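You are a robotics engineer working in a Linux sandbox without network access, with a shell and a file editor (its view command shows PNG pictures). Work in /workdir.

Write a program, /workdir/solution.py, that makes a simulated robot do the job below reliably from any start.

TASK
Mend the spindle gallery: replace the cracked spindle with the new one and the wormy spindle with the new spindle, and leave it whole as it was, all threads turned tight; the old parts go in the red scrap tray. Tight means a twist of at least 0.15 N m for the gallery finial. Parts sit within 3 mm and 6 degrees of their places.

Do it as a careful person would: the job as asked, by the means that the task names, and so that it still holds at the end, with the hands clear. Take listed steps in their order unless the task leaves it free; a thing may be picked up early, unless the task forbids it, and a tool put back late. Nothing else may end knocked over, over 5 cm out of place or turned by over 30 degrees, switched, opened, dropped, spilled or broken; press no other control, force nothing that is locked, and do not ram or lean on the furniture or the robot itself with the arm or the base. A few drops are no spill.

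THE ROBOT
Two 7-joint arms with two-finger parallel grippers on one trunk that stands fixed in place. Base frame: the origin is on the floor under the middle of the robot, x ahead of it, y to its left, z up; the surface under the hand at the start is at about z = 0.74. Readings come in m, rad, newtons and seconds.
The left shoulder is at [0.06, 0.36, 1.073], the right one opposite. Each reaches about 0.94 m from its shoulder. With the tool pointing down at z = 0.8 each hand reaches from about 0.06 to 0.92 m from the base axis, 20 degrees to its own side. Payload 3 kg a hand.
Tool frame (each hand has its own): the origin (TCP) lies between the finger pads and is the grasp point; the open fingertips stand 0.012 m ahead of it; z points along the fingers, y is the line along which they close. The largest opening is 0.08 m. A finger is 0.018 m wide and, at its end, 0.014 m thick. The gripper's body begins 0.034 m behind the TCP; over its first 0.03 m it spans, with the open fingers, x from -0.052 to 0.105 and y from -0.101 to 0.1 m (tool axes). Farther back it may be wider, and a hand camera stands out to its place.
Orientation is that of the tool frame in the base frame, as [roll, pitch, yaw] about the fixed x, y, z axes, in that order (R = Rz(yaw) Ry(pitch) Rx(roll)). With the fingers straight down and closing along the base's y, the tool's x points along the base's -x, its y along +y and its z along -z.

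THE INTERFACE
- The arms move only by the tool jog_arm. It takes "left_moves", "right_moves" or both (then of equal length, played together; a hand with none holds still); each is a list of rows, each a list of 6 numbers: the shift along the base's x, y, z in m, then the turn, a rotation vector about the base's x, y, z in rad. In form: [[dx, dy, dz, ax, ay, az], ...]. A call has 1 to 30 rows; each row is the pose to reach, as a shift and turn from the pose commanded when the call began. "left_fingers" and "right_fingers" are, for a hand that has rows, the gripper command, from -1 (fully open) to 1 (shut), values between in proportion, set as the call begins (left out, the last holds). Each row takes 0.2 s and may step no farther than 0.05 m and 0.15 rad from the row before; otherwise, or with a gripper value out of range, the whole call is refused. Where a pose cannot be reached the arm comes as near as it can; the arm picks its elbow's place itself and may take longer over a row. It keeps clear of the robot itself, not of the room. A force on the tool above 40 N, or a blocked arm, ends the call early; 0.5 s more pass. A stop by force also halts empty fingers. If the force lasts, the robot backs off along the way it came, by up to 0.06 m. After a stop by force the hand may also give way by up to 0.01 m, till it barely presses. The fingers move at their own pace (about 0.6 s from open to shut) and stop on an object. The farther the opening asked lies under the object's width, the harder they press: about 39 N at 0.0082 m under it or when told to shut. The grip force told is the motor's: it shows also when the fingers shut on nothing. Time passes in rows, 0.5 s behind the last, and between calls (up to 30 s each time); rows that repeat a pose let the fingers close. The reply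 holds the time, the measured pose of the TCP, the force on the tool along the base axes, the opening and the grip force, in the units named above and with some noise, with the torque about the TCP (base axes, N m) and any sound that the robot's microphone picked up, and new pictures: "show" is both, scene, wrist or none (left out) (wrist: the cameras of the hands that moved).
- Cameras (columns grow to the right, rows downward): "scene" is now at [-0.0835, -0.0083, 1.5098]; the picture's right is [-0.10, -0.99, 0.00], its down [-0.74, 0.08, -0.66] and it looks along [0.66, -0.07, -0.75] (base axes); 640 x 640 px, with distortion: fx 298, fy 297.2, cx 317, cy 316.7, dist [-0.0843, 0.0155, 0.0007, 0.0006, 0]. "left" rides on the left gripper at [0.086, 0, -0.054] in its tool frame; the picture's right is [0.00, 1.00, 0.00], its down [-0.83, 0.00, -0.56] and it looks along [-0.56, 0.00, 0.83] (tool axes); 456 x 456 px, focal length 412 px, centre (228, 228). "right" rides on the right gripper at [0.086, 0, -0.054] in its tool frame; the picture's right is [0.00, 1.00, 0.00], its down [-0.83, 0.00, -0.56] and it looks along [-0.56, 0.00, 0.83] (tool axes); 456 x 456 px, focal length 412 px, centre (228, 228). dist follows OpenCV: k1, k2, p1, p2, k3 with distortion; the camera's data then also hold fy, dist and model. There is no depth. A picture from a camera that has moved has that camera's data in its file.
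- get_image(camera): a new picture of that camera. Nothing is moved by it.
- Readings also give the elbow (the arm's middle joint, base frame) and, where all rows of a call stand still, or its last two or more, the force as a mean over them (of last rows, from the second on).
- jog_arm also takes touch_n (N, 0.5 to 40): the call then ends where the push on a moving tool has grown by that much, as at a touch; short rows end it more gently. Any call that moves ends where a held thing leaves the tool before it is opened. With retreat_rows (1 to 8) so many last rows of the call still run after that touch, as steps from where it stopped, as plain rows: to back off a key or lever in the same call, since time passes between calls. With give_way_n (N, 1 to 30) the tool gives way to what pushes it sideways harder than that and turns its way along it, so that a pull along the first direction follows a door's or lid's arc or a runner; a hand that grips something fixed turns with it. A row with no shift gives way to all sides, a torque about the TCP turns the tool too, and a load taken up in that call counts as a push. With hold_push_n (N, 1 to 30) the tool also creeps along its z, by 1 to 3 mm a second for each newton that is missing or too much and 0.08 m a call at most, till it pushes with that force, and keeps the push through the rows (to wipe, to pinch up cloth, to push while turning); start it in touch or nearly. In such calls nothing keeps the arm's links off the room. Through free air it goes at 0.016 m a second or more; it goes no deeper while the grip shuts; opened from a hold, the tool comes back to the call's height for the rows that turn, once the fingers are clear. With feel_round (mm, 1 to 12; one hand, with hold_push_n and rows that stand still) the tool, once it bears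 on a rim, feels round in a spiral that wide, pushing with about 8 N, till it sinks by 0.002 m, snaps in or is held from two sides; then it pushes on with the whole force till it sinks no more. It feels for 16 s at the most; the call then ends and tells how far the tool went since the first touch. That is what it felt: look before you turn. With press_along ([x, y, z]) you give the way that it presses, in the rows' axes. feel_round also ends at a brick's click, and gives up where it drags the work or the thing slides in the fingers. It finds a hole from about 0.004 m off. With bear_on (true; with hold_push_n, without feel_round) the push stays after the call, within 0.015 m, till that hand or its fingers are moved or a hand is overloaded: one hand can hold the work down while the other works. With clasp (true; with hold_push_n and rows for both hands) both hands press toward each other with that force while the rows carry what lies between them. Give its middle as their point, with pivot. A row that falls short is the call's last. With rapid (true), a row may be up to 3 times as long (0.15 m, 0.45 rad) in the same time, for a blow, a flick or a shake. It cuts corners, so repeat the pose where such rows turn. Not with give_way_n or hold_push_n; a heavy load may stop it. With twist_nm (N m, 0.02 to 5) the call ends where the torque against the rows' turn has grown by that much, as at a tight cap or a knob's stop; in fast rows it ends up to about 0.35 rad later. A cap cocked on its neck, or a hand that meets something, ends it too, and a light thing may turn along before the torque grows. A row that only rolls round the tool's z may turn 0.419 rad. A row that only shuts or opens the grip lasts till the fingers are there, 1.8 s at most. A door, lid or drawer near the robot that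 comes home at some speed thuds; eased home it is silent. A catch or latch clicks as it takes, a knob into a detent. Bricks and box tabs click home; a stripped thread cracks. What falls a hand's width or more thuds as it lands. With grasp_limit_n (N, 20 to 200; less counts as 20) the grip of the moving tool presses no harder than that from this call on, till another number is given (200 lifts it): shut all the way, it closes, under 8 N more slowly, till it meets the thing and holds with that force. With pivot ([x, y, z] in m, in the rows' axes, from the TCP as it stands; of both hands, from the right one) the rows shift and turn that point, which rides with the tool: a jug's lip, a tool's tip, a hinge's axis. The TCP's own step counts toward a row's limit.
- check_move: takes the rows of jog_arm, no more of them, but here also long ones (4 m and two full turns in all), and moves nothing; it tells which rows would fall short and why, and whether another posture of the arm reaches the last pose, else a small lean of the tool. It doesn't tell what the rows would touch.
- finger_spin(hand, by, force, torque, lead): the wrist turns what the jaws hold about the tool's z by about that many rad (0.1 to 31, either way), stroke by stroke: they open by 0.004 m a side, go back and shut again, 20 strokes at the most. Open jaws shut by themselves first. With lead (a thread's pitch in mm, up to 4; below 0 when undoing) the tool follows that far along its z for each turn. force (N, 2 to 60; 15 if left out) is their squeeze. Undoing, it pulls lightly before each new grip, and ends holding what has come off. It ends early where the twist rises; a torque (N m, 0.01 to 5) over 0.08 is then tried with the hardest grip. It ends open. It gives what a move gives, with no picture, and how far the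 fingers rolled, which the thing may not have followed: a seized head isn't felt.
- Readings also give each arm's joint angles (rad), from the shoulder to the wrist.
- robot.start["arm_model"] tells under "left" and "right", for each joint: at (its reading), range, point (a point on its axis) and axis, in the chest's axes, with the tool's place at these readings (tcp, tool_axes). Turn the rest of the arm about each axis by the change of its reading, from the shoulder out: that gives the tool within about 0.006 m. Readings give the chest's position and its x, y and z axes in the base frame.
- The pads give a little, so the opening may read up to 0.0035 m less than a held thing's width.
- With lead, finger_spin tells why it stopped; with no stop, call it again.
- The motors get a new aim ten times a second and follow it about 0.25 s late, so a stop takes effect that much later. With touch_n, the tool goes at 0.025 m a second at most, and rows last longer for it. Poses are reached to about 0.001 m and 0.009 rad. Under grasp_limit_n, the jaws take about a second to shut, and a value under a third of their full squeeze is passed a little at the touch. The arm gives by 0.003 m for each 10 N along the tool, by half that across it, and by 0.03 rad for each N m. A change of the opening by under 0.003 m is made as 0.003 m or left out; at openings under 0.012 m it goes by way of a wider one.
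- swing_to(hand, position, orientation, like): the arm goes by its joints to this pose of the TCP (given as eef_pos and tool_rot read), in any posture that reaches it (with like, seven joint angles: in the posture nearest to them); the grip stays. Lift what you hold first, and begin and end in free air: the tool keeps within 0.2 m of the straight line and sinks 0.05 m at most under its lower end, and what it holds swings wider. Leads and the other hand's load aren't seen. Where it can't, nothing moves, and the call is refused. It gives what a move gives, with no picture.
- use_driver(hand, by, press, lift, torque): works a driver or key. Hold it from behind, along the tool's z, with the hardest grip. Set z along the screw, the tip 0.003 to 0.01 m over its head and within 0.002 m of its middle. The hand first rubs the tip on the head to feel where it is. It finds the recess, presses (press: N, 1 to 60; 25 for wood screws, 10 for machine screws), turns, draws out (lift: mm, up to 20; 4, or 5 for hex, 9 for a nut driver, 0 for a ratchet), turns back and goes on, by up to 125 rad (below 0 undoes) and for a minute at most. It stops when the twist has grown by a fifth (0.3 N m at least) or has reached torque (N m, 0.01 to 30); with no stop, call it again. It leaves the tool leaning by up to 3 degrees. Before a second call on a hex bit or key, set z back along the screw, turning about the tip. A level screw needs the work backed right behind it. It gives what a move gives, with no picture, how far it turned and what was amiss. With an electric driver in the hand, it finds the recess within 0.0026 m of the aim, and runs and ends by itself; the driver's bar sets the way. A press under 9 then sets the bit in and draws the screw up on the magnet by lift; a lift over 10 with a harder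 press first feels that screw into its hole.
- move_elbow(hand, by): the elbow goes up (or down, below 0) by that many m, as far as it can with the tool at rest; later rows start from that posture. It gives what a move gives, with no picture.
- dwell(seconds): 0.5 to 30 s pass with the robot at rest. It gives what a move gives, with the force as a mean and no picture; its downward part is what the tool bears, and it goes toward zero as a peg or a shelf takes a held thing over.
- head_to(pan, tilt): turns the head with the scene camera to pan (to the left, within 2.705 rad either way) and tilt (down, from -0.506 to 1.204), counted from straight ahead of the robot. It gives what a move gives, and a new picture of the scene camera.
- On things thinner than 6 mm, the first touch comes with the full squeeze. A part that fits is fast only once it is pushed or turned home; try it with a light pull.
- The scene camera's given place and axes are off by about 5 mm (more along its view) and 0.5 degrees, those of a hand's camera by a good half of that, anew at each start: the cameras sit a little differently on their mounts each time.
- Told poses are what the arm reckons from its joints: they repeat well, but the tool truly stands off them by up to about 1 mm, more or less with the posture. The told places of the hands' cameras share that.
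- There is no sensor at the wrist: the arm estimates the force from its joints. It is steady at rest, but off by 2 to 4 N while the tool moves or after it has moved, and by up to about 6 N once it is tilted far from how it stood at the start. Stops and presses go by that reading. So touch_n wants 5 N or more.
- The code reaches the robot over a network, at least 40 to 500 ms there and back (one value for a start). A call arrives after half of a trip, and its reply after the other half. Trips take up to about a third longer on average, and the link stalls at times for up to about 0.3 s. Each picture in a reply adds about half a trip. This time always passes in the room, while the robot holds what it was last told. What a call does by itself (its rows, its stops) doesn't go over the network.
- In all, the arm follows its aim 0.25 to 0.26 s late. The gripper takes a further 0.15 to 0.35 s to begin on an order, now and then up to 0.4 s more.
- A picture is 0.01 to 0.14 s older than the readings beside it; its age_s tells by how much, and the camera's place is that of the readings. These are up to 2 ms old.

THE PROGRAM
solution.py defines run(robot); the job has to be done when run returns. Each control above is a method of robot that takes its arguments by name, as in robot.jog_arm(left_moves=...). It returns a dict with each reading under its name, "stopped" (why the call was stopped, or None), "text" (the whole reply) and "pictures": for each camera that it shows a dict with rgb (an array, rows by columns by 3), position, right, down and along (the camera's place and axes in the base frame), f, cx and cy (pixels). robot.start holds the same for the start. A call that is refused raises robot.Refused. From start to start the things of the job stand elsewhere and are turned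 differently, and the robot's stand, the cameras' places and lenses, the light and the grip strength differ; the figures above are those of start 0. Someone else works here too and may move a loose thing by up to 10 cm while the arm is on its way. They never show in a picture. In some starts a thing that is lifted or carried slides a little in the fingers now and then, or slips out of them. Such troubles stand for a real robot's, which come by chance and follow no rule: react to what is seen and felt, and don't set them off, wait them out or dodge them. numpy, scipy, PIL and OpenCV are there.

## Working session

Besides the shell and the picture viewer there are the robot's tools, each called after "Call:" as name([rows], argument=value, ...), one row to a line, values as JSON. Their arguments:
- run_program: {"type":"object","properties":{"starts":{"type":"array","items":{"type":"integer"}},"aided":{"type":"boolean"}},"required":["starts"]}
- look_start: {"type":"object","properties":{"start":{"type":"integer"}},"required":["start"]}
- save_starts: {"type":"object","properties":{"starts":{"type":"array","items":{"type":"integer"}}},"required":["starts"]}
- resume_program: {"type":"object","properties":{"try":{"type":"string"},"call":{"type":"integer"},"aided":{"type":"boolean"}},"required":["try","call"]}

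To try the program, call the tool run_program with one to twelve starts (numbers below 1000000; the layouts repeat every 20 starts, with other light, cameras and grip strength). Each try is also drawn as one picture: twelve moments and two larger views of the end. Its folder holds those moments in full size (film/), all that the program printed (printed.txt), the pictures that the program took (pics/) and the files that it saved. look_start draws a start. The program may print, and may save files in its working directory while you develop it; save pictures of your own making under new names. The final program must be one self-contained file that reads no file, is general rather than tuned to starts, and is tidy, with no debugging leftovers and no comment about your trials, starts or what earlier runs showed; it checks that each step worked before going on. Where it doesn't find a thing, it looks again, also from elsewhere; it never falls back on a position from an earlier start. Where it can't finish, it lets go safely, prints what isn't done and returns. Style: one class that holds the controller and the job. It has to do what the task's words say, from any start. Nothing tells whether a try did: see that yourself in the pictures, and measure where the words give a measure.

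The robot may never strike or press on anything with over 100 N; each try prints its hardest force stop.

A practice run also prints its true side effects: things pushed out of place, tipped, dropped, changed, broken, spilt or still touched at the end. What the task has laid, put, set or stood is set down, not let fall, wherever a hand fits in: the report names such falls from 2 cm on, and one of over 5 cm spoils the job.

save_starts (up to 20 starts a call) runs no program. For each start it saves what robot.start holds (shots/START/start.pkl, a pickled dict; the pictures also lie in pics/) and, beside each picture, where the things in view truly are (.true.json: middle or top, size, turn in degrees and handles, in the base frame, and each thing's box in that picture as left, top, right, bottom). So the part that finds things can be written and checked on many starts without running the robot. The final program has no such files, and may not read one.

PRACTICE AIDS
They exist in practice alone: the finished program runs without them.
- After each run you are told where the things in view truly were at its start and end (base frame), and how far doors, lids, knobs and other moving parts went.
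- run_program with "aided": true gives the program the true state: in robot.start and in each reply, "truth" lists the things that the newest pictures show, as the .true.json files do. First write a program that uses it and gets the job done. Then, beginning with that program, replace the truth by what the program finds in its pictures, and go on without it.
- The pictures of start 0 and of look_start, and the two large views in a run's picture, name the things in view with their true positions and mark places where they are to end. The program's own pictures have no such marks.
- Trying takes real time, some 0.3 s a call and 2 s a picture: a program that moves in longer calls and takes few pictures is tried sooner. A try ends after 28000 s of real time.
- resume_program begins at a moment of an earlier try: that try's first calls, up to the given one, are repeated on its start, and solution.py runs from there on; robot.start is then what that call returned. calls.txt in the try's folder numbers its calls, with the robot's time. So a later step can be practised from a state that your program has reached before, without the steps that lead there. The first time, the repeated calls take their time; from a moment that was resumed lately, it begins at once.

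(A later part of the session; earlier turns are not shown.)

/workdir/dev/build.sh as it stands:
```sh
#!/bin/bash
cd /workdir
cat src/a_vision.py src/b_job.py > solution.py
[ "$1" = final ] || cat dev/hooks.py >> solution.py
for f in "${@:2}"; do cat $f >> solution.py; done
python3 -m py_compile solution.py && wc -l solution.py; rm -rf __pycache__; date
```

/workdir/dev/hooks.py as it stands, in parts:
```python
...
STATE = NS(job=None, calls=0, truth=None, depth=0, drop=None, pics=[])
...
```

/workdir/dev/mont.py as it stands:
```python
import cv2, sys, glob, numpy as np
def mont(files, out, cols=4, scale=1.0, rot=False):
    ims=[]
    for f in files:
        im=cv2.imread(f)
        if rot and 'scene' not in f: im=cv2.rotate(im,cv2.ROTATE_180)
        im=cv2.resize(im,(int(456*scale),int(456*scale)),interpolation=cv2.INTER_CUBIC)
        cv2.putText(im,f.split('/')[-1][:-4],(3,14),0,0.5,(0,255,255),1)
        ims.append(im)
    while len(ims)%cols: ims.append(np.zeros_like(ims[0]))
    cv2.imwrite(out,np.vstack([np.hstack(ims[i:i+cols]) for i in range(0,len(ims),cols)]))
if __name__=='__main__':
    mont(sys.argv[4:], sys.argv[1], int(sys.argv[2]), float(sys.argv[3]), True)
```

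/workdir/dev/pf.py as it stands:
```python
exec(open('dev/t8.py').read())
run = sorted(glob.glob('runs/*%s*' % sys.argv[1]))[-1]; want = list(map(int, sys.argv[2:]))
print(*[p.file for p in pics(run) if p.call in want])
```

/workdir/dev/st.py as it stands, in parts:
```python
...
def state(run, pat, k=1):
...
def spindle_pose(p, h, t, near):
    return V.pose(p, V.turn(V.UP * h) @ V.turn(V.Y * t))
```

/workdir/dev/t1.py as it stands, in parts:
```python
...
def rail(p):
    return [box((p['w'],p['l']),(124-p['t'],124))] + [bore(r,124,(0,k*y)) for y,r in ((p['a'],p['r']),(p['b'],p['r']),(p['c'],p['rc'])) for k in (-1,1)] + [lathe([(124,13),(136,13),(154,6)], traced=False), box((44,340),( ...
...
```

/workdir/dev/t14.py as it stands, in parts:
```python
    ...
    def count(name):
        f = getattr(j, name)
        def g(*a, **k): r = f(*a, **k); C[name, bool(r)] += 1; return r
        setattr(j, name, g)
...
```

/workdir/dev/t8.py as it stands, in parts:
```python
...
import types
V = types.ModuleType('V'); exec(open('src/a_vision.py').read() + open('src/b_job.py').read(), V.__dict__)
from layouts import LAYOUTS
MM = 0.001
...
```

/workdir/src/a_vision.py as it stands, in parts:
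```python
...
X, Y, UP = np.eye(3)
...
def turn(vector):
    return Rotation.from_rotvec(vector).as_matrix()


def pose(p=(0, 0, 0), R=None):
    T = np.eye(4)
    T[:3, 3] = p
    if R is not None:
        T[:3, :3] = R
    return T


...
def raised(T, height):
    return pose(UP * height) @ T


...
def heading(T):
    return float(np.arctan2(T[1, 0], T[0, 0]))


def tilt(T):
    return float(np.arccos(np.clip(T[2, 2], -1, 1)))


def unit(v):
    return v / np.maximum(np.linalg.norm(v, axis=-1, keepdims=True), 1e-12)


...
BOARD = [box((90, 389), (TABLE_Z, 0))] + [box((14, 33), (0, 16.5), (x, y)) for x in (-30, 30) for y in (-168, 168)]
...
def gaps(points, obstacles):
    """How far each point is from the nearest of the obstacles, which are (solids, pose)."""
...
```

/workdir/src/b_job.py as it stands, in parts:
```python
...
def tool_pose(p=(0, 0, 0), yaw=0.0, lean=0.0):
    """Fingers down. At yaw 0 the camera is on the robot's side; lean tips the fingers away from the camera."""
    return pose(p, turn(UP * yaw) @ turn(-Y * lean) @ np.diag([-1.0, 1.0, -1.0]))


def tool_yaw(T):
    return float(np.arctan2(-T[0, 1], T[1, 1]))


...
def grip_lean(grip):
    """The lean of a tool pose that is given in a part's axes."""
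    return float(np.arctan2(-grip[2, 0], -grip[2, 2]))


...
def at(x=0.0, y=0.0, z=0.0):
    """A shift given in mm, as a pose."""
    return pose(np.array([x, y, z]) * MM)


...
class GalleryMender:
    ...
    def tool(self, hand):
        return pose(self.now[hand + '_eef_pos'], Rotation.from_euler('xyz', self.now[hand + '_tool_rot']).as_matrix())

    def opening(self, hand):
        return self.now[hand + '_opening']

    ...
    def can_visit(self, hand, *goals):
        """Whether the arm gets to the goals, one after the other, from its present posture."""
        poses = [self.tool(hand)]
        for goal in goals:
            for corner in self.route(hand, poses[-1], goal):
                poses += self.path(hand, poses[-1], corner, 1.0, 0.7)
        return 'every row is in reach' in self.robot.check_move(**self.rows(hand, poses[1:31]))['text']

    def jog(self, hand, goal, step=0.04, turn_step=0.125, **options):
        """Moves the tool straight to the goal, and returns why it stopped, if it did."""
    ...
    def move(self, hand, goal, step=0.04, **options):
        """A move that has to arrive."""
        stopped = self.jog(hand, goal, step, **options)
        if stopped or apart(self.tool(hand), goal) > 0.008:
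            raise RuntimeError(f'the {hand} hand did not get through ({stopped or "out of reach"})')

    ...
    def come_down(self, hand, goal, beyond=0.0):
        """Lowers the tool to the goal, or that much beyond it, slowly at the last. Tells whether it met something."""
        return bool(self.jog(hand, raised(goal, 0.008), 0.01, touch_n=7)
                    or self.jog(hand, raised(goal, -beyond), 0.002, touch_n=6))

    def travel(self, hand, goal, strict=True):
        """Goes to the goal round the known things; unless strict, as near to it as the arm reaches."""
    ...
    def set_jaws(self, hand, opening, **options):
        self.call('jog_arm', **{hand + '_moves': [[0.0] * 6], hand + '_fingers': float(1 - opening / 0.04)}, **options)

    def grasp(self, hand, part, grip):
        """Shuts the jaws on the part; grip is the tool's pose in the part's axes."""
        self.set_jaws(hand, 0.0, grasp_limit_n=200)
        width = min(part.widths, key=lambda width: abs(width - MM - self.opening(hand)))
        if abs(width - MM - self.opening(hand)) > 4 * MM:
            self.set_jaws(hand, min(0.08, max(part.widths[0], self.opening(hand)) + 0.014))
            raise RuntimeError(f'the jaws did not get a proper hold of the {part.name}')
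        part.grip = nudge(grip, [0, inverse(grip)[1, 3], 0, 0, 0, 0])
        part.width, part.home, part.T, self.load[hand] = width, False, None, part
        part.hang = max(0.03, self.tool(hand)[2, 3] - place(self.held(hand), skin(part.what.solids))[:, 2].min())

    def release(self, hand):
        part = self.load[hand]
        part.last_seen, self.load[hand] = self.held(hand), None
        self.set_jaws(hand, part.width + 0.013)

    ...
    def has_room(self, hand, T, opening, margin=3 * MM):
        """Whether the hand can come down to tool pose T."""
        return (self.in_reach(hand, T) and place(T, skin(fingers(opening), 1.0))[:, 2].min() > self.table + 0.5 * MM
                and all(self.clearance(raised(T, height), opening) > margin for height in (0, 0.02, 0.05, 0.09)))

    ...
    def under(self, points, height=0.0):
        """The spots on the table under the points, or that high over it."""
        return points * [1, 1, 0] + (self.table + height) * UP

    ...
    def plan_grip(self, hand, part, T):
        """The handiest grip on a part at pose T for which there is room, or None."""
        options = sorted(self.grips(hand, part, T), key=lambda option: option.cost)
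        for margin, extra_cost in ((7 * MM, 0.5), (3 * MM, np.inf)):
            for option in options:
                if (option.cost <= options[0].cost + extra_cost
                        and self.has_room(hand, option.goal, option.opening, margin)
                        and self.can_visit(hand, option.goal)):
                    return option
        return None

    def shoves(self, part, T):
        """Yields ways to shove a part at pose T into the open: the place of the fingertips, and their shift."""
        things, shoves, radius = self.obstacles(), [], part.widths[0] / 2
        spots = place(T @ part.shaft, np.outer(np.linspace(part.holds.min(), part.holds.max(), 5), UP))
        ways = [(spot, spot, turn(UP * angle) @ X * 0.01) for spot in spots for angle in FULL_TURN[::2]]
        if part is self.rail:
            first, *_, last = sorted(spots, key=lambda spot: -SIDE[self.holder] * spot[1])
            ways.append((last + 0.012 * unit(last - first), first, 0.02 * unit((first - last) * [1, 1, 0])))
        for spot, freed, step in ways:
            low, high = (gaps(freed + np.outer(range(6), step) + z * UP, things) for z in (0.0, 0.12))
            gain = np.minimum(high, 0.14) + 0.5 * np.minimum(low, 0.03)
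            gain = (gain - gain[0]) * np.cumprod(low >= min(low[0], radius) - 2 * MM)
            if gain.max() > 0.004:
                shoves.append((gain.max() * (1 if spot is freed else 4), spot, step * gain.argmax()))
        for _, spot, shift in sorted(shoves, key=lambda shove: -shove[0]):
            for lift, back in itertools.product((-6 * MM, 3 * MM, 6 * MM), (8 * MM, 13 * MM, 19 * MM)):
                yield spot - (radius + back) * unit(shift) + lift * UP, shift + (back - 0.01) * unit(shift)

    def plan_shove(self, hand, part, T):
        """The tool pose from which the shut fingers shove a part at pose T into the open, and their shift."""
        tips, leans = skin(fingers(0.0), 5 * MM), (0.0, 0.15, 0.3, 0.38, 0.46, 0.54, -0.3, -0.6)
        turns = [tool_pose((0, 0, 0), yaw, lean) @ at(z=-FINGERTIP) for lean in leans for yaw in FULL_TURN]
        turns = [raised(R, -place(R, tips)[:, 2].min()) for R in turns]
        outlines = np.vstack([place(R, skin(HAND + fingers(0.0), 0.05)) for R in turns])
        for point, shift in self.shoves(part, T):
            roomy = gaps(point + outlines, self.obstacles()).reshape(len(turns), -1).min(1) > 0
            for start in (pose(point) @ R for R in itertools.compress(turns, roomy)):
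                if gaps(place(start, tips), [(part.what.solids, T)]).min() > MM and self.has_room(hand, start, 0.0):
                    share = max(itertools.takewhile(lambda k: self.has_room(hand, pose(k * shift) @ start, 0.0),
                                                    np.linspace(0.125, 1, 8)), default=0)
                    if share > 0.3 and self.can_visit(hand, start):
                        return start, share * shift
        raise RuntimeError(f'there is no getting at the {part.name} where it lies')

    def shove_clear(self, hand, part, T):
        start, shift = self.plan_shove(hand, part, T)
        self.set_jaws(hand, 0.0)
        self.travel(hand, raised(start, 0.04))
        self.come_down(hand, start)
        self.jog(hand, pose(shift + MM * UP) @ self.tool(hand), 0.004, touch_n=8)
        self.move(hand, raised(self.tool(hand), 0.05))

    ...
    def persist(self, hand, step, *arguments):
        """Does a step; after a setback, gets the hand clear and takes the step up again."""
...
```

```bash
cd /workdir && python3 - <<'E'
s=open('src/b_job.py').read()
def rep(a,b):
    global s
    assert s.count(a)==1,(s.count(a),a)
    s=s.replace(a,b)
rep("""        if abs(width - MM - self.opening(hand)) > 4 * MM:
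""","""        if not -5 * MM < self.opening(hand) - width < 2 * MM:
""")
rep('''        """The handiest grip on a part at pose T for which there is room, or None."""''','''        """The handiest grip on a part at pose T that has room and catches nothing else in the jaws, or None."""''')
rep("""                        and self.has_room(hand, option.goal, option.opening, margin)
""","""                        and all(self.has_room(hand, option.goal, gap, margin) for gap in (option.opening, 0.012))
""")
open('src/b_job.py','w').write(s)
E
head -20 dev/t8.py; cat > dev/t42.py <<'E'
exec(open('dev/st.py').read())
import time
for run,pat,k in (('032_start65','< find',2),('032_start45','< find',2),('032_start45','< find',3),('030_start61','< find',1),('030_start61','< find',2),('030_start61','< find',3)):
    j=state(run,pat,k); j.rail.home=True; j.finial.T=None
    T=spindle_pose(*j.found,None); t=time.time()
    pl=j.plan_grip('right',j.finial,T)
    print(run,k,T[:3,3],np.degrees(j.found[1:]),'tray',j.tray[:3,3],'grip',pl and (pl.goal[:3,3],round(pl.cost,2),round(V.grip_lean(pl.grip),2)),round(time.time()-t,1))
    if not pl:
        try: s,sh=j.plan_shove('right',j.finial,T); print('   shove',s[:3,3],np.degrees([V.tool_yaw(s),np.pi-V.tilt(s)]),sh,round(time.time()-t,1))
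        except RuntimeError as e: print('   ',e,round(time.time()-t,1))
E
dev/build.sh final >/dev/null; python3 dev/t42.py; python3 dev/pf.py 032_start45 $(sed -n 461,495p runs/032_start45/log.txt | grep " pic " | sed -E 's/ *#([0-9]+).*/\1/')
```

```text
import sys, re, time; sys.path.insert(0,'dev')
from dbg import *
import types
V = types.ModuleType('V'); exec(open('src/a_vision.py').read() + open('src/b_job.py').read(), V.__dict__)
from layouts import LAYOUTS
MM = 0.001
_CAST = {}
def cast_of(f):
    d, cam = f.rsplit('/', 1)[0], f[:-4].rsplit('_', 1)[1]
    if (d, cam) not in _CAST:
        fs = sorted(glob.glob(d + '/*_%s.png' % cam), key=lambda f: int(f.split('/')[-1].split('_')[0]))
        _CAST[d, cam] = V.make_view(load_pic(fs[min(1, len(fs) - 1)]), np.zeros(6), []).cast
    return _CAST[d, cam]
def L(f, opening=0.08, mount=np.zeros(6)):
    p = load_pic(f); v = V.make_view(p, mount, [], cast_of(f))
    if 'scene' not in f: v.tool = v.told @ V.inverse(V.CAMERA); v.covers = [(V.fingers(opening), v.tool)]
    return v
def G(run):
    n = int(run.split('start')[1]) % 20
    return V.pose([LAYOUTS[n][0], LAYOUTS[n][1], 0.752])
032_start65 2 [ 0.6523 -0.0502  0.7567] [179.8 115.4] tray [ 0.6295 -0.1605  0.74  ] grip None 0.2
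    there is no getting at the finial where it lies 16.2
032_start45 2 [ 0.5959 -0.0597  0.7398] [60. 48.] tray [ 0.6293 -0.1597  0.7402] grip None 0.1
    there is no getting at the finial where it lies 31.4
032_start45 3 [ 0.5887 -0.0564  0.7423] [29.8 48.8] tray [ 0.6293 -0.1619  0.7402] grip None 0.1
    there is no getting at the finial where it lies 25.2
030_start61 1 [0.5905 0.0097 0.7572] [-90.  115.6] tray [ 0.5123 -0.161   0.7402] grip None 0.2
   shove [0.60947042 0.01819084 0.77578872] [-0.         17.18873385] [-0.02868709 -0.0165625   0.        ] 0.8
030_start61 2 [0.5648 0.0147 0.7569] [-120.1  115.9] tray [ 0.5123 -0.161   0.7402] grip None 0.1
   shove [0.57854431 0.03852154 0.76121599] [-0.  0.] [-0.0258125  -0.04470856  0.        ] 0.5
030_start61 3 [0.5524 0.0229 0.7573] [-150.2  118.1] tray [ 0.5123 -0.161   0.7402] grip None 0.2
   shove [0.55211885 0.04670803 0.77569409] [-0.         17.18873385] [ 1.17683641e-17 -5.30000000e-02  0.00000000e+00] 0.9
runs/032_start45/pics/256_right.png runs/032_start45/pics/261_right.png runs/032_start45/pics/263_right.png runs/032_start45/pics/265_right.png
```

```bash
cd /workdir && python3 - <<'E'
s=open('src/b_job.py').read()
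def rep(a,b):
    global s
    assert s.count(a)==1,(s.count(a),a)
    s=s.replace(a,b)
rep('''        """Yields ways to shove a part at pose T into the open: the place of the fingertips, and their shift."""
''','''        """Yields ways to shove a part at pose T into the open.

        Each is the place of the fingertips, their shift, and whether they drag the part by its top, which is
        the last resort for one that lies close against a wall.
        """
''')
rep("""np.outer(np.linspace(part.holds.min(), part.holds.max(), 5), UP))""","""np.outer(np.unique(np.linspace(part.holds.min(), part.holds.max(), 5)), UP))""")
rep("""        for _, spot, shift in sorted(shoves, key=lambda shove: -shove[0]):
            for lift, back in itertools.product((-6 * MM, 3 * MM, 6 * MM), (8 * MM, 13 * MM, 19 * MM)):
                yield spot - (radius + back) * unit(shift) + lift * UP, shift + (back - 0.01) * unit(shift)
""","""        shoves.sort(key=lambda shove: -shove[0])
        for _, spot, shift in shoves:
            for lift, back in itertools.product((-6 * MM, 3 * MM, 6 * MM), (8 * MM, 13 * MM, 19 * MM)):
                yield spot - (radius + back) * unit(shift) + lift * UP, shift + (back - 0.01) * unit(shift), False
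        for ahead, (_, spot, shift) in itertools.product((0, 4 * MM, 8 * MM), shoves):
            yield spot + ahead * unit(shift) + (radius + 5 * MM) * UP, shift, True
""")
rep('''        """The tool pose from which the shut fingers shove a part at pose T into the open, and their shift."""''',
    '''        """The first of the shoves for which the hand has room, with a tool pose for the place of the fingertips."""''')
rep("        for point, shift in self.shoves(part, T):","        for point, shift, on_top in self.shoves(part, T):")
rep("return start, share * shift\n","return start, share * shift, on_top\n")
rep("""        start, shift = self.plan_shove(hand, part, T)
        self.set_jaws(hand, 0.0)
        self.travel(hand, raised(start, 0.04))
        self.come_down(hand, start)
        self.jog(hand, pose(shift + MM * UP) @ self.tool(hand), 0.004, touch_n=8)
""","""        start, shift, on_top = self.plan_shove(hand, part, T)
        self.set_jaws(hand, 0.0)
        self.travel(hand, raised(start, 0.04))
        self.come_down(hand, start, 0.012 * on_top)
        if on_top:
            self.jog(hand, pose(shift) @ self.tool(hand), 0.004, hold_push_n=6)
        else:
            self.jog(hand, pose(shift + MM * UP) @ self.tool(hand), 0.004, touch_n=8)
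""")
open('src/b_job.py','w').write(s)
t=open('dev/t42.py').read()
t=t.replace("s,sh=j","s,sh,top=j").replace(",sh,round",",sh,top,round").replace("T=spindle_pose(*j.found,None)","p,h,tt=j.found; T=spindle_pose(p,h+np.pi*(tt>np.pi/2),tt,None)").replace("('032_start45','< find',2),","('032_start45','< find',1),('032_start45','< find',2),").replace("('030_start61','< find',3)","('030_start61','< find',3),('030_start61','< find',13)")
open('dev/t42.py','w').write(t)
E
awk 'length>120' src/b_job.py; python3 dev/t42.py; python3 dev/mont.py /tmp/m.png 4 0.8 runs/032_start45/pics/{256,261,263,265}_right.png
```

```text
032_start65 2 [ 0.6523 -0.0502  0.7567] [179.8 115.4] tray [ 0.6295 -0.1605  0.74  ] grip None 0.2
   shove [ 0.65430908 -0.04770819  0.78730447] [-45.          17.18873385] [-0.01        0.01732051  0.        ] True 2.8
032_start45 1 [ 0.6067 -0.0521  0.7553] [1.00e-01 1.11e+02] tray [ 0.6291 -0.1599  0.7402] grip None 0.2
   shove [ 0.6020321  -0.05210815  0.78400816] [-75.   0.] [-0.04330127  0.025       0.        ] True 8.2
032_start45 2 [ 0.5959 -0.0597  0.7398] [60. 48.] tray [ 0.6293 -0.1597  0.7402] grip None 0.1
   shove [ 0.58698215 -0.04955389  0.77682645] [-180.           34.37746771] [-0.015       0.02598076  0.        ] True 7.2
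032_start45 3 [ 0.5887 -0.0564  0.7423] [29.8 48.8] tray [ 0.6293 -0.1619  0.7402] grip None 0.1
   shove [ 0.58420112 -0.05368236  0.7787255 ] [15.         21.77239621] [-0.04330127  0.025       0.        ] True 5.2
030_start61 1 [0.5905 0.0097 0.7572] [-90.  115.6] tray [ 0.5123 -0.161   0.7402] grip None 0.1
   shove [0.60947042 0.02720916 0.77578872] [-0.         17.18873385] [-0.02868709 -0.0165625   0.        ] False 1.2
030_start61 2 [0.5648 0.0147 0.7569] [-120.1  115.9] tray [ 0.5123 -0.161   0.7402] grip None 0.1
   shove [0.56526243 0.05059127 0.77449529] [-0.          8.59436693] [ 8.65973959e-18 -3.90000000e-02  0.00000000e+00] False 0.9
030_start61 3 [0.5524 0.0229 0.7573] [-150.2  118.1] tray [ 0.5123 -0.161   0.7402] grip None 0.2
   shove [0.53324971 0.03080082 0.77662574] [-135.           34.37746771] [ 0.01558846 -0.009       0.        ] False 1.9
030_start61 13 [ 0.5317 -0.0412  0.7529] [-121.    91.8] tray [ 0.5123 -0.161   0.7402] grip None 0.1
    there is no getting at the finial where it lies 0.1
```

View /tmp/m.png

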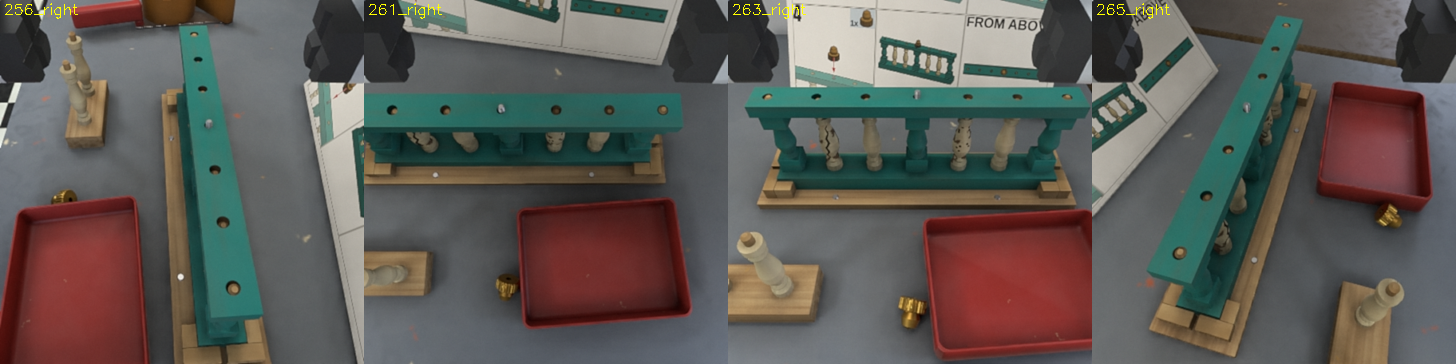

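```bash
cd /workdir && sed -i 's/0.5 \* np.minimum(low, 0.03)/0.5 * np.minimum(low, 0.042)/' src/b_job.py && python3 dev/t42.py | tail -8
cat > dev/x_wall.py <<'E'

def _short_job(self):
    self.persist(None, self.survey)
    self.persist(self.fitter, self.examine)
    self.persist(self.holder, self.prepare)
    self.persist(self.holder, self.unscrew_finial)
    h, f = self.holder, self.finial
    rng = np.random.default_rng(STATE.seed)
    for _ in range(400):
        side = rng.integers(4); R = self.tray @ pose(R=turn(UP * side * np.pi / 2))
        half, other = (66.5, 94) if side % 2 == 0 else (94, 66.5)
        spot = R @ at(half + 17, rng.uniform(-other + 20, other - 20), 52)
        if spot[0, 3] < self.tray[0, 3] - 0.05 or spot[1, 3] < self.tray[1, 3] - 0.05: continue
        if gaps(self.under(spot[:3, 3], 0.01)[None], [(BOARD, self.base)]).min() < 0.03: continue
        T = tool_pose(spot[:3, 3], heading(R) + np.pi / 2 * rng.choice([-1, 1]), rng.choice([-0.75, 0.45]))
        if self.has_room(h, T, 0.04) and self.can_visit(h, T): break
    else: print('no spot')
    self.travel(h, raised(T, 0.04)); self.come_down(h, T); self.release(h); self.move(h, raised(self.tool(h), 0.05))
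    self.persist(self.holder, self.refit_rail)
    self.persist(self.holder, self.refit_finial)
    self.undone = []
_mend = _short_job
_run = run
def run(robot):
    STATE.seed = int(np.asarray(robot.start['pictures']['scene']['rgb']).sum())
    _run(robot)
E
dev/build.sh dev dev/x_wall.py
```

```text
030_start61 1 [0.5905 0.0097 0.7572] [-90.  115.6] tray [ 0.5123 -0.161   0.7402] grip None 0.2
   shove [0.60947042 0.02720916 0.77578872] [-0.         17.18873385] [-0.02868709 -0.0165625   0.        ] False 0.7
030_start61 2 [0.5648 0.0147 0.7569] [-120.1  115.9] tray [ 0.5123 -0.161   0.7402] grip None 0.1
   shove [0.56526243 0.05059127 0.77449529] [-0.          8.59436693] [ 8.65973959e-18 -3.90000000e-02  0.00000000e+00] False 1.0
030_start61 3 [0.5524 0.0229 0.7573] [-150.2  118.1] tray [ 0.5123 -0.161   0.7402] grip None 0.2
   shove [0.53324971 0.03080082 0.77662574] [-135.           34.37746771] [ 0.01558846 -0.009       0.        ] False 2.0
030_start61 13 [ 0.5317 -0.0412  0.7529] [-121.    91.8] tray [ 0.5123 -0.161   0.7402] grip None 0.1
   shove [ 0.56627392 -0.03691628  0.76824295] [-30.   0.] [-5.90000000e-02 -7.22541611e-18  0.00000000e+00] False 0.5
1837 solution.py
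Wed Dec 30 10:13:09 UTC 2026
```

Call:
run_program(starts=[45,65,61,63,66,69], aided=true)

```text
start 45: the program ran to its end; ended at 732 s after 201 calls; force stops 0; side effects: none; picture: runs/033_start45/film.png
truly, at the start (base frame, m): spindle middle [0.615, 0.135, 0.808], turned -90.0 degrees; spindle middle [0.77, -0.003, 0.818], turned -90.0 degrees; spindle middle [0.615, 0.075, 0.808], turned -90.0 degrees; spindle middle [0.77, -0.157, 0.818], turned -90.0 degrees; top rail middle [0.77, -0.055, 0.869], turned -90.0 degrees; gallery finial middle [0.77, -0.055, 0.891], turned -90.0 degrees; cracked spindle middle [0.77, 0.047, 0.818], turned -90.0 degrees; wormy spindle middle [0.77, -0.107, 0.818], turned -90.0 degrees; scrap tray top [0.629, -0.161, 0.744], turned 94.0 degrees; red scrap tray middle [0.629, -0.161, 0.757], turned 94.0 degrees; red tape gun middle [0.714, 0.384, 0.769], turned 10.0 degrees; gallery base middle [0.77, -0.055, 0.817], turned -90.0 degrees
truly, at the end (base frame, m): spindle middle [0.615, 0.135, 0.808], turned -90.0 degrees; spindle middle [0.769, -0.003, 0.818], turned -97.0 degrees; spindle middle [0.615, 0.075, 0.808], turned -90.0 degrees; spindle middle [0.77, -0.158, 0.818], turned -92.0 degrees; top rail middle [0.77, -0.056, 0.869], turned -90.0 degrees; gallery finial middle [0.77, -0.055, 0.891], turned 61.0 degrees; cracked spindle middle [0.77, 0.047, 0.818], turned -95.0 degrees; wormy spindle middle [0.769, -0.108, 0.818], turned -93.0 degrees; scrap tray top [0.629, -0.161, 0.744], turned 94.0 degrees; gallery base middle [0.77, -0.055, 0.817], turned -90.0 degrees; red scrap tray middle [0.629, -0.161, 0.757], turned 94.0 degrees; spindle gallery leaflet middle [1.023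, -0.066, 0.873], turned -99.0 degrees; brown carton back bottom flap middle [0.589, 0.635, 0.751], turned to 0.0 degrees (shut 90.0, open 0.0)
truly, parts that move: brown carton right bottom flap turns from 90 (shut) to 0 (open) degrees: -0 at the start, -0 to -0 on the way, -0 at the end; brown carton back bottom flap turns from 90 (shut) to 0 (open) degrees: 0 at the start, 0 to 0 on the way, 0 at the end
The gallery is mended.

start 65: the program ran to its end; ended at 736 s after 228 calls; force stops 0; side effects: none; picture: runs/033_start65/film.png
truly, at the start (base frame, m): spindle middle [0.615, 0.135, 0.808], turned -90.0 degrees; spindle middle [0.77, -0.003, 0.818], turned -90.0 degrees; spindle middle [0.615, 0.075, 0.808], turned -90.0 degrees; spindle middle [0.77, -0.157, 0.818], turned -90.0 degrees; top rail middle [0.77, -0.055, 0.869], turned -90.0 degrees; gallery finial middle [0.77, -0.055, 0.891], turned -90.0 degrees; cracked spindle middle [0.77, 0.047, 0.818], turned -90.0 degrees; wormy spindle middle [0.77, -0.107, 0.818], turned -90.0 degrees; scrap tray top [0.629, -0.161, 0.744], turned 94.0 degrees; red scrap tray middle [0.629, -0.161, 0.757], turned 94.0 degrees; red tape gun middle [0.714, 0.384, 0.769], turned 10.0 degrees; gallery base middle [0.77, -0.055, 0.817], turned -90.0 degrees
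truly, at the end (base frame, m): spindle middle [0.615, 0.135, 0.808], turned -90.0 degrees; spindle middle [0.771, -0.004, 0.818], turned -89.0 degrees; spindle middle [0.615, 0.075, 0.808], turned -90.0 degrees; spindle middle [0.77, -0.158, 0.818], turned -90.0 degrees; top rail middle [0.771, -0.056, 0.869], turned -90.0 degrees; gallery finial middle [0.77, -0.056, 0.891], turned 71.0 degrees; cracked spindle middle [0.771, 0.046, 0.818], turned -89.0 degrees; wormy spindle middle [0.77, -0.108, 0.818], turned -88.0 degrees; scrap tray top [0.63, -0.162, 0.744], turned 94.0 degrees; gallery base middle [0.77, -0.056, 0.817], turned -90.0 degrees; red scrap tray middle [0.63, -0.162, 0.757], turned 94.0 degrees; spindle gallery leaflet middle [1.023, -0.066, 0.873], turned -99.0 degrees; brown carton right bottom flap middle [0.593, 0.605, 0.745], turned to -0.0 degrees (shut 90.0, open 0.0); brown carton back bottom flap middle [0.589, 0.635, 0.751], turned to 0.0 degrees (shut 90.0, open 0.0)
truly, parts that move: brown carton right bottom flap turns from 90 (shut) to 0 (open) degrees: -0 at the start, -0 to -0 on the way, -0 at the end; brown carton back bottom flap turns from 90 (shut) to 0 (open) degrees: 0 at the start, 0 to 0 on the way, 0 at the end
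The gallery is mended.

start 61: the program ran to its end; ended at 785 s after 247 calls; force stops 0; side effects: none; picture: runs/033_start61/film.png
truly, at the start (base frame, m): spindle middle [0.515, 0.135, 0.808], turned -90.0 degrees; spindle middle [0.67, -0.003, 0.818], turned -90.0 degrees; spindle middle [0.515, 0.075, 0.808], turned -90.0 degrees; spindle middle [0.67, -0.157, 0.818], turned -90.0 degrees; top rail middle [0.67, -0.055, 0.869], turned -90.0 degrees; gallery finial middle [0.67, -0.055, 0.891], turned -90.0 degrees; cracked spindle middle [0.67, 0.047, 0.818], turned -90.0 degrees; wormy spindle middle [0.67, -0.107, 0.818], turned -90.0 degrees; scrap tray top [0.512, -0.159, 0.744], turned -85.0 degrees; red tape gun middle [0.614, 0.384, 0.769], turned 10.0 degrees; red scrap tray middle [0.512, -0.159, 0.757], turned -85.0 degrees; gallery base middle [0.67, -0.055, 0.817], turned -90.0 degrees
truly, at the end (base frame, m): spindle middle [0.515, 0.135, 0.808], turned -90.0 degrees; spindle middle [0.67, -0.003, 0.818], turned -85.0 degrees; spindle middle [0.515, 0.075, 0.808], turned -90.0 degrees; spindle middle [0.669, -0.157, 0.818], turned -89.0 degrees; top rail middle [0.67, -0.056, 0.869], turned -90.0 degrees; gallery finial middle [0.67, -0.055, 0.891], turned -31.0 degrees; cracked spindle middle [0.67, 0.047, 0.818], turned -89.0 degrees; wormy spindle middle [0.669, -0.107, 0.818], turned -84.0 degrees; scrap tray top [0.512, -0.159, 0.744], turned -85.0 degrees; gallery base middle [0.67, -0.055, 0.817], turned -90.0 degrees; spindle gallery leaflet middle [0.867, -0.08, 0.873], turned -102.0 degrees; red scrap tray middle [0.512, -0.159, 0.757], turned -85.0 degrees; red tape gun middle [0.614, 0.384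, 0.769], turned 10.0 degrees; brown carton right bottom flap middle [0.493, 0.605, 0.745], turned to -0.0 degrees (shut 90.0, open 0.0); brown carton back bottom flap middle [0.489, 0.635, 0.751], turned to 0.0 degrees (shut 90.0, open 0.0); brown carton back wall middle [0.58, 0.635, 0.751], turned to 178.0 degrees (shut 90.0, open 0.0)
truly, parts that move: brown carton right bottom flap turns from 90 (shut) to 0 (open) degrees: -0 at the start, -0 to -0 on the way, -0 at the end; brown carton back bottom flap turns from 90 (shut) to 0 (open) degrees: 0 at the start, 0 to 0 on the way, 0 at the end; brown carton right wall turns from 90 (shut) to 0 (open) degrees: 2 at the start, 2 to 2 on the way, 2 at the end; brown carton back wall turns from 90 (shut) to 0 (open) degrees: 178 at the start, 178 to 178 on the way, 178 at the end
The gallery is mended.

start 63: the program ran to its end; ended at 1294 s after 474 calls; force stops 5, the hardest at 61 N; side effects: none; picture: runs/033_start63/film.png
truly, at the start (base frame, m): spindle middle [0.515, 0.135, 0.808], turned -90.0 degrees; spindle middle [0.67, -0.003, 0.818], turned -90.0 degrees; spindle middle [0.515, 0.075, 0.808], turned -90.0 degrees; spindle middle [0.67, -0.157, 0.818], turned -90.0 degrees; top rail middle [0.67, -0.055, 0.869], turned -90.0 degrees; gallery finial middle [0.67, -0.055, 0.891], turned -90.0 degrees; cracked spindle middle [0.67, 0.047, 0.818], turned -90.0 degrees; wormy spindle middle [0.67, -0.107, 0.818], turned -90.0 degrees; scrap tray top [0.495, -0.081, 0.744], turned -78.0 degrees; red tape gun middle [0.614, 0.384, 0.769], turned 10.0 degrees; spindle gallery leaflet middle [0.863, -0.001, 0.873], turned -97.0 degrees; gallery base middle [0.67,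 -0.055, 0.817], turned -90.0 degrees; red scrap tray middle [0.495, -0.081, 0.757], turned -78.0 degrees
truly, at the end (base frame, m): spindle middle [0.515, 0.135, 0.808], turned -90.0 degrees; spindle middle [0.67, -0.003, 0.818], turned -90.0 degrees; spindle middle [0.515, 0.075, 0.808], turned -90.0 degrees; spindle middle [0.67, -0.158, 0.818], turned -90.0 degrees; top rail middle [0.669, -0.056, 0.869], turned -90.0 degrees; cracked spindle middle [0.669, 0.047, 0.818], turned -90.0 degrees; wormy spindle middle [0.67, -0.107, 0.818], turned -90.0 degrees; scrap tray top [0.495, -0.081, 0.744], turned -78.0 degrees; red tape gun middle [0.614, 0.384, 0.769], turned 10.0 degrees; brown carton right bottom flap middle [0.492, 0.605, 0.745], turned to -0.0 degrees (shut 90.0, open 0.0); brown carton back bottom flap middle [0.488, 0.635, 0.751], turned to 0.0 degrees (shut 90.0, open 0.0); brown carton right wall middle [0.58, 0.605, 0.745], turned to 2.0 degrees (shut 90.0, open 0.0); brown carton back wall middle [0.58, 0.635, 0.751], turned to 178.0 degrees (shut 90.0, open 0.0)
truly, parts that move: brown carton right bottom flap turns from 90 (shut) to 0 (open) degrees: -0 at the start, -0 to -0 on the way, -0 at the end; brown carton back bottom flap turns from 90 (shut) to 0 (open) degrees: 0 at the start, 0 to 0 on the way, 0 at the end; brown carton right wall turns from 90 (shut) to 0 (open) degrees: 2 at the start, 2 to 2 on the way, 2 at the end; brown carton back wall turns from 90 (shut) to 0 (open) degrees: 178 at the start, 178 to 178 on the way, 178 at the end; brown carton back top flap turns from 90 (shut) to 0 (open) degrees: 0 at the start, 0 to 0 on the way, 0 at the end; brown carton right top flap turns from 90 (shut) to 0 (open) degrees: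 -0 at the start, -0 to -0 on the way, -0 at the end
Setback: the right hand met something (stopped in row 3 (left hand): the force on the tool passed its limit at 40 N (the readings are from after the stop) (hand on the other arm); the commanded pose is now the measured one).
Setback: the finial is no longer where it was seen.
Setback: the right hand met something (stopped in row 8 (left hand): the force on the tool passed its limit at 51 N (the readings are from after the stop) (hand on the other arm); the commanded pose is now the measured one).
Setback: the right hand met something (stopped in row 9 (left hand): the force on the tool passed its limit at 61 N (the readings are from after the stop) (hand on the other arm); the commanded pose is now the measured one).
Setback: the right hand met something (stopped in row 9 (left hand): the force on the tool passed its limit at 49 N (the readings are from after the stop) (hand on the other arm); the commanded pose is now the measured one).
Setback: the right hand met something (stopped in row 10 (right hand): the force on the tool passed its limit at 44 N (the readings are from after the stop) (hand on the other arm); the commanded pose is now the measured one).
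Setback: the finial is no longer where it was seen.
Setback: the finial is not to be found.
Giving up: too many setbacks in one step.
Not done: the cracked spindle is not in the tray; the cracked spindle is not replaced; the wormy spindle is not in the tray; the wormy spindle is not replaced.

start 66: the program ran to its end; ended at 746 s after 229 calls; force stops 0; side effects: none; picture: runs/033_start66/film.png
truly, at the start (base frame, m): spindle middle [0.515, 0.185, 0.808], turned -90.0 degrees; spindle middle [0.67, 0.047, 0.818], turned -90.0 degrees; spindle middle [0.515, 0.125, 0.808], turned -90.0 degrees; spindle middle [0.67, -0.107, 0.818], turned -90.0 degrees; top rail middle [0.67, -0.005, 0.869], turned -90.0 degrees; gallery finial middle [0.67, -0.005, 0.891], turned -90.0 degrees; cracked spindle middle [0.67, 0.097, 0.818], turned -90.0 degrees; wormy spindle middle [0.67, -0.057, 0.818], turned -90.0 degrees; scrap tray top [0.512, -0.167, 0.744], turned -85.0 degrees; red tape gun middle [0.614, 0.434, 0.769], turned 10.0 degrees; red scrap tray middle [0.512, -0.167, 0.757], turned -85.0 degrees; gallery base middle [0.67, -0.005, 0.817], turned -90.0 degrees; spindle gallery leaflet middle [0.85, 0.028, 0.873], turned -89.0 degrees
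truly, at the end (base frame, m): spindle middle [0.515, 0.185, 0.808], turned -90.0 degrees; spindle middle [0.67, 0.047, 0.818], turned -90.0 degrees; spindle middle [0.515, 0.125, 0.808], turned -90.0 degrees; spindle middle [0.669, -0.107, 0.818], turned -90.0 degrees; top rail middle [0.671, -0.005, 0.869], turned -90.0 degrees; gallery finial middle [0.67, -0.005, 0.891], turned -2.0 degrees; cracked spindle middle [0.67, 0.097, 0.818], turned -90.0 degrees; wormy spindle middle [0.67, -0.057, 0.818], turned -90.0 degrees; scrap tray top [0.512, -0.167, 0.744], turned -85.0 degrees; gallery base middle [0.67, -0.005, 0.817], turned -90.0 degrees; spindle gallery leaflet middle [0.85, 0.028, 0.873], turned -89.0 degrees; red scrap tray middle [0.512, -0.167, 0.757], turned -85.0 degrees; red tape gun middle [0.614, 0.434, 0.769], turned 10.0 degrees; brown carton right bottom flap middle [0.492, 0.655, 0.745], turned to -0.0 degrees (shut 90.0, open 0.0); brown carton back bottom flap middle [0.488, 0.685, 0.751], turned to 0.0 degrees (shut 90.0, open 0.0)
truly, parts that move: brown carton right bottom flap turns from 90 (shut) to 0 (open) degrees: -0 at the start, -0 to -0 on the way, -0 at the end; brown carton back bottom flap turns from 90 (shut) to 0 (open) degrees: 0 at the start, 0 to 0 on the way, 0 at the end
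The gallery is mended.

start 69: the program ran to its end; ended at 949 s after 342 calls; force stops 0; side effects: none; picture: runs/033_start69/film.png
truly, at the start (base frame, m): spindle middle [0.565, 0.135, 0.808], turned -90.0 degrees; spindle middle [0.72, -0.003, 0.818], turned -90.0 degrees; spindle middle [0.565, 0.075, 0.808], turned -90.0 degrees; spindle middle [0.72, -0.157, 0.818], turned -90.0 degrees; top rail middle [0.72, -0.055, 0.869], turned -90.0 degrees; gallery finial middle [0.72, -0.055, 0.891], turned -90.0 degrees; cracked spindle middle [0.72, 0.047, 0.818], turned -90.0 degrees; wormy spindle middle [0.72, -0.107, 0.818], turned -90.0 degrees; scrap tray top [0.579, -0.225, 0.744], turned -79.0 degrees; red scrap tray middle [0.579, -0.225, 0.757], turned -79.0 degrees; red tape gun middle [0.664, 0.384, 0.769], turned 10.0 degrees; gallery base middle [0.72, -0.055, 0.817], turned -90.0 degrees
truly, at the end (base frame, m): spindle middle [0.565, 0.135, 0.808], turned -90.0 degrees; spindle middle [0.72, -0.004, 0.818], turned -90.0 degrees; spindle middle [0.565, 0.075, 0.808], turned -90.0 degrees; spindle middle [0.72, -0.158, 0.818], turned -90.0 degrees; top rail middle [0.72, -0.056, 0.869], turned -90.0 degrees; gallery finial middle [0.612, -0.097, 0.755], turned -136.0 degrees; cracked spindle middle [0.719, 0.046, 0.818], turned -90.0 degrees; wormy spindle middle [0.72, -0.108, 0.818], turned -90.0 degrees; scrap tray top [0.579, -0.225, 0.744], turned -79.0 degrees; brown carton right bottom flap middle [0.543, 0.605, 0.745], turned to -0.0 degrees (shut 90.0, open 0.0); red tape gun middle [0.664, 0.384, 0.769], turned 10.0 degrees; red scrap tray middle [0.579, -0.225, 0.757], turned -79.0 degrees; brown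 carton back bottom flap middle [0.539, 0.635, 0.751], turned to 0.0 degrees (shut 90.0, open 0.0)
truly, parts that move: brown carton right bottom flap turns from 90 (shut) to 0 (open) degrees: -0 at the start, -0 to -0 on the way, -0 at the end; brown carton back bottom flap turns from 90 (shut) to 0 (open) degrees: 0 at the start, 0 to 0 on the way, 0 at the end
Setback: there is no getting at the finial where it lies.
Setback: there is no getting at the finial where it lies.
Setback: there is no getting at the finial where it lies.
Setback: there is no getting at the finial where it lies.
Setback: there is no getting at the finial where it lies.
Setback: there is no getting at the finial where it lies.
Setback: there is no getting at the finial where it lies.
Setback: there is no getting at the finial where it lies.
Giving up: too many setbacks in one step.
Not done: the cracked spindle is not in the tray; the cracked spindle is not replaced; the wormy spindle is not in the tray; the wormy spindle is not replaced.
```

```bash
cd /workdir && grep -n " > \(find\|shove\|lay_aside\|stand_fin\|grasp\|unfold\|look_round\|release\)\| < \(find\|plan \|free_place\|stand_fin\)\|XX\|DROP\|passed its limit" runs/033_start63/log.txt | cut -c1-260 | head -50
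```

```text
116:  > look_round right [ 0.5503 -0.0559  0.7397]
225:   > grasp right finial <[0.    0.    0.014] h180.0 t180.0>
242: > release right
271:   > find right finial
272:    > look_round right [0.4412 0.0187 0.7397]
287:    > look_round right [0.2412 0.0187 0.7397]
302:    > look_round right [ 0.4412 -0.1813  0.7397]
316:    > look_round right [0.4412 0.2187 0.7397]
324:       #185 572.4s jog_ r n5  -> [0.3651, 0.2177, 1.0598] [3.108, -0.257, 3.101] F [-1.1, 0.0, 0.2] Tz -0.17 o 0.08 0.0 q [1.4, 0.4, -0.5, 1.5, 0.5, 1.4, 0.9] !! stops so far: 1, the hardest at 40 N stopped in row 3 (left hand): the force on the tool passe
325:     XX look_round the right hand met something (stopped in row 3 (left hand): the force on the tool passed its limit at 40 N (the readings are from after the stop) (hand on the other arm); the commanded pose is now the measured one)
329:   > find right finial
330:    > look_round right [0.4412 0.0187 0.7397]
343:    > look_round right [0.2412 0.0187 0.7397]
358:    > look_round right [ 0.4412 -0.1813  0.7397]
372:    > look_round right [0.4412 0.2187 0.7397]
465:    > look_round right [0.6412 0.0187 0.7397]
478:    > look_round right [ 0.2412 -0.1813  0.7397]
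492:    > look_round right [0.2412 0.2187 0.7397]
635:   < find <[0.4339 0.3341 0.8674] h119.8 t87.0>
646:     > unfold right
656:     < plan <[0.4312 0.3384 0.8677] h-58.4 t162.8> cost 1.93 lean 1.82 open 0.037 [0.    0.    0.005]
661:     XX pick_up the finial is no longer where it was seen
665:   > find right finial
666:    > look_round right [0.4339 0.3341 0.7397]
672:       #281 779.5s jog_ r n13  -> [0.426, 0.2662, 1.0621] [2.974, -0.107, -2.358] F [0.1, -0.2, 0.3] Tz -0.05 o 0.0798 0.0 q [1.1, 0.7, -0.2, 1.1, 0.3, 1.4, 0.1] !! stops so far: 2, the hardest at 51 N stopped in row 8 (left hand): the force on the tool pa
673:     XX look_round the right hand met something (stopped in row 8 (left hand): the force on the tool passed its limit at 51 N (the readings are from after the stop) (hand on the other arm); the commanded pose is now the measured one)
677:   > find right finial
678:    > look_round right [0.4339 0.3341 0.7397]
684:       #287 794.1s jog_ r n13  -> [0.4251, 0.276, 1.0712] [2.967, -0.131, -2.445] F [-0.3, -1.3, 2.1] Tz -0.21 o 0.0798 0.0 q [1.2, 0.7, -0.3, 1.0, 0.4, 1.5, 0.2] !! right hand out of reach, approached as far as the arm can: row 9 (row 9: the arm is stretc
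685:     XX look_round the right hand met something (stopped in row 9 (left hand): the force on the tool passed its limit at 61 N (the readings are from after the stop) (hand on the other arm); the commanded pose is now the measured one)
689:   > find right finial
690:    > look_round right [0.4339 0.3341 0.7397]
696:       #293 809.5s jog_ r n13  -> [0.429, 0.2826, 1.0677] [2.964, -0.18, -2.505] F [0.3, -0.7, 1.0] Tz -0.09 o 0.0798 0.1 q [1.2, 0.8, -0.4, 0.9, 0.5, 1.6, 0.2] !! right hand out of reach, approached as far as the arm can: row 9 (row 9: the arm is stretche
697:     XX look_round the right hand met something (stopped in row 9 (left hand): the force on the tool passed its limit at 49 N (the readings are from after the stop) (hand on the other arm); the commanded pose is now the measured one)
701:   > find right finial
702:    > look_round right [0.4339 0.3341 0.7397]
708:       #299 823.4s jog_ r n13  -> [0.4336, 0.2963, 1.0718] [2.969, -0.194, -2.567] F [-0.9, -1.7, -0.4] Tz -0.03 o 0.0798 0.1 q [1.2, 1.0, -0.6, 0.5, 0.7, 1.8, 0.4] !! right hand out of reach, approached as far as the arm can: row 9 (row 9: the arm is stre
709:     XX look_round the right hand met something (stopped in row 10 (right hand): the force on the tool passed its limit at 44 N (the readings are from after the stop) (hand on the other arm); the commanded pose is now the measured one)
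713:   > find right finial
714:    > look_round right [0.4339 0.3341 0.7397]
824:    > look_round right [0.2339 0.3341 0.7397]
837:    > look_round right [0.4339 0.1341 0.7397]
964:    > look_round right [0.4339 0.5341 0.7397]
1075:    > look_round right [0.6339 0.3341 0.7397]
1208:    > look_round right [0.2339 0.1341 0.7397]
1349:   < find <[0.4988 0.2784 0.8679] h120.0 t86.4>
1360:     > unfold right
1366:     < plan <[0.4962 0.2827 0.8683] h-59.2 t171.4> cost 1.41 lean 1.36 open 0.037 [0.    0.    0.005]
1371:     XX pick_up the finial is no longer where it was seen
1375:   > find right finial
```

```bash
cd /workdir && for r in 45 65 61 66 69; do echo == $r; grep -n " > \(shove\|lay_aside\|grasp\)\| < \(find\|plan \|free_place\|stand_fin\)\|XX\|hold_push" runs/033_start$r/log.txt | cut -c1-200 | head -14; done
```

```text
== 45
224:   > grasp right finial <[0.    0.    0.014] h180.0 t180.0>
300:   < find <[ 0.5696 -0.0488  0.7403] h0.0 t0.0>
316:     < plan <[ 0.5696 -0.0488  0.7543] h-90.0 t180.0> cost 0.19 lean -0.00 open 0.037 [0.    0.    0.014]
327:     > grasp right finial <[-0.0003 -0.      0.0142] h-179.8 t179.9>
== 65
203:   > grasp right finial <[0.    0.    0.014] h180.0 t180.0>
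271:   < find <[ 0.643  -0.0429  0.7401] h0.0 t0.0>
287:     < plan <[ 0.6425 -0.0411  0.757 ] h-75.0 t171.4> cost 0.46 lean -0.15 open 0.037 [0.0018 0.     0.0169]
300:     > grasp right finial <[ 0.0017 -0.0002  0.0175] h179.9 t171.3>
304:    < stand_finial_up False
305:    > lay_aside right
307:     < free_place <[ 0.6089 -0.017   0.7586] h120.0 t171.3>
356:     < find <[ 0.6097 -0.0179  0.7402] h0.0 t0.0>
362:     < plan <[ 0.6097 -0.0179  0.7542] h-105.0 t180.0> cost 0.18 lean -0.00 open 0.037 [0.    0.    0.014]
373:     > grasp right finial <[-0.0002  0.0001  0.0136] h179.9 t179.9>
== 61
204:   > grasp right finial <[0.    0.    0.014] h180.0 t180.0>
290:   < find <[ 0.3979 -0.0092  0.7582] h90.0 t117.9>
307:     < plan <[ 0.398  -0.0149  0.7586] h-89.4 t154.2> cost 1.83 lean -1.61 open 0.037 [0.003  0.     0.0049]
322:     > grasp right finial <[ 0.003  -0.0004  0.0051] h3.0 t87.9>
337:    < stand_finial_up True
371:     < find <[ 0.6716 -0.1342  0.8764] h0.0 t0.0>
378:     < plan <[ 0.6716 -0.1342  0.8934] h-120.0 t180.0> cost 0.24 lean -0.00 open 0.037 [0.    0.    0.017]
390:     > grasp right finial <[-0.0001  0.0001  0.0171] h179.9 t179.9>
== 66
205:   > grasp right finial <[0.    0.    0.014] h180.0 t180.0>
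282:   < find <[ 0.4051 -0.0031  0.758 ] h150.0 t117.9>
298:     < plan <[ 0.4099 -0.0069  0.7581] h141.1 t145.6> cost 1.85 lean 1.46 open 0.037 [-0.003   0.      0.0053]
312:     > grasp right finial <[-0.0026 -0.0001  0.0054] h179.8 t96.5>
327:    < stand_finial_up True
351:     < find <[ 0.6691 -0.0819  0.8772] h0.0 t0.0>
358:     < plan <[ 0.6691 -0.0819  0.8942] h-105.0 t180.0> cost 0.24 lean -0.00 open 0.037 [0.    0.    0.017]
372:     > grasp right finial <[0.0004 0.0005 0.0173] h179.8 t179.8>
== 69
209:   > grasp right finial <[0.    0.    0.014] h180.0 t180.0>
294:   < find <[ 0.6436 -0.0768  0.758 ] h120.0 t115.4>
311:     > shove_clear right finial <[ 0.6436 -0.0768  0.758 ] h120.0 t115.4>
362:     < find <[ 0.6316 -0.1092  0.7587] h-179.5 t118.6>
369:     > shove_clear right finial <[ 0.6316 -0.1092  0.7587] h-179.5 t118.6>
450:     < find <[ 0.623  -0.1035  0.7543] h-4.5 t88.5>
457:     > shove_clear right finial <[ 0.623  -0.1035  0.7543] h-4.5 t88.5>
467:        #211 621.2s jog_ r n13 {'hold_push_n': 6} -> [0.5854, -0.0784, 0.7669] [3.14, -0.001, 2.616] F [1.5, 0.4, 0.7] Tz 0.1 o 0.0 34.6 q [1.0, 0.7, -0.5, 2.0, 0.6, 0.6, 0.6]
500:     < find <[ 0.61   -0.0979  0.7402] h0.0 t0.0>
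507:     > shove_clear right finial <[ 0.61   -0.0979  0.7402] h0.0 t0.0>
509:       XX plan_shove there is no getting at the finial where it lies
543:   < find <[ 0.6115 -0.098   0.74  ] h0.0 t0.0>
560:     > shove_clear right finial <[ 0.6115 -0.098   0.74  ] h0.0 t0.0>
562:       XX plan_shove there is no getting at the finial where it lies
```

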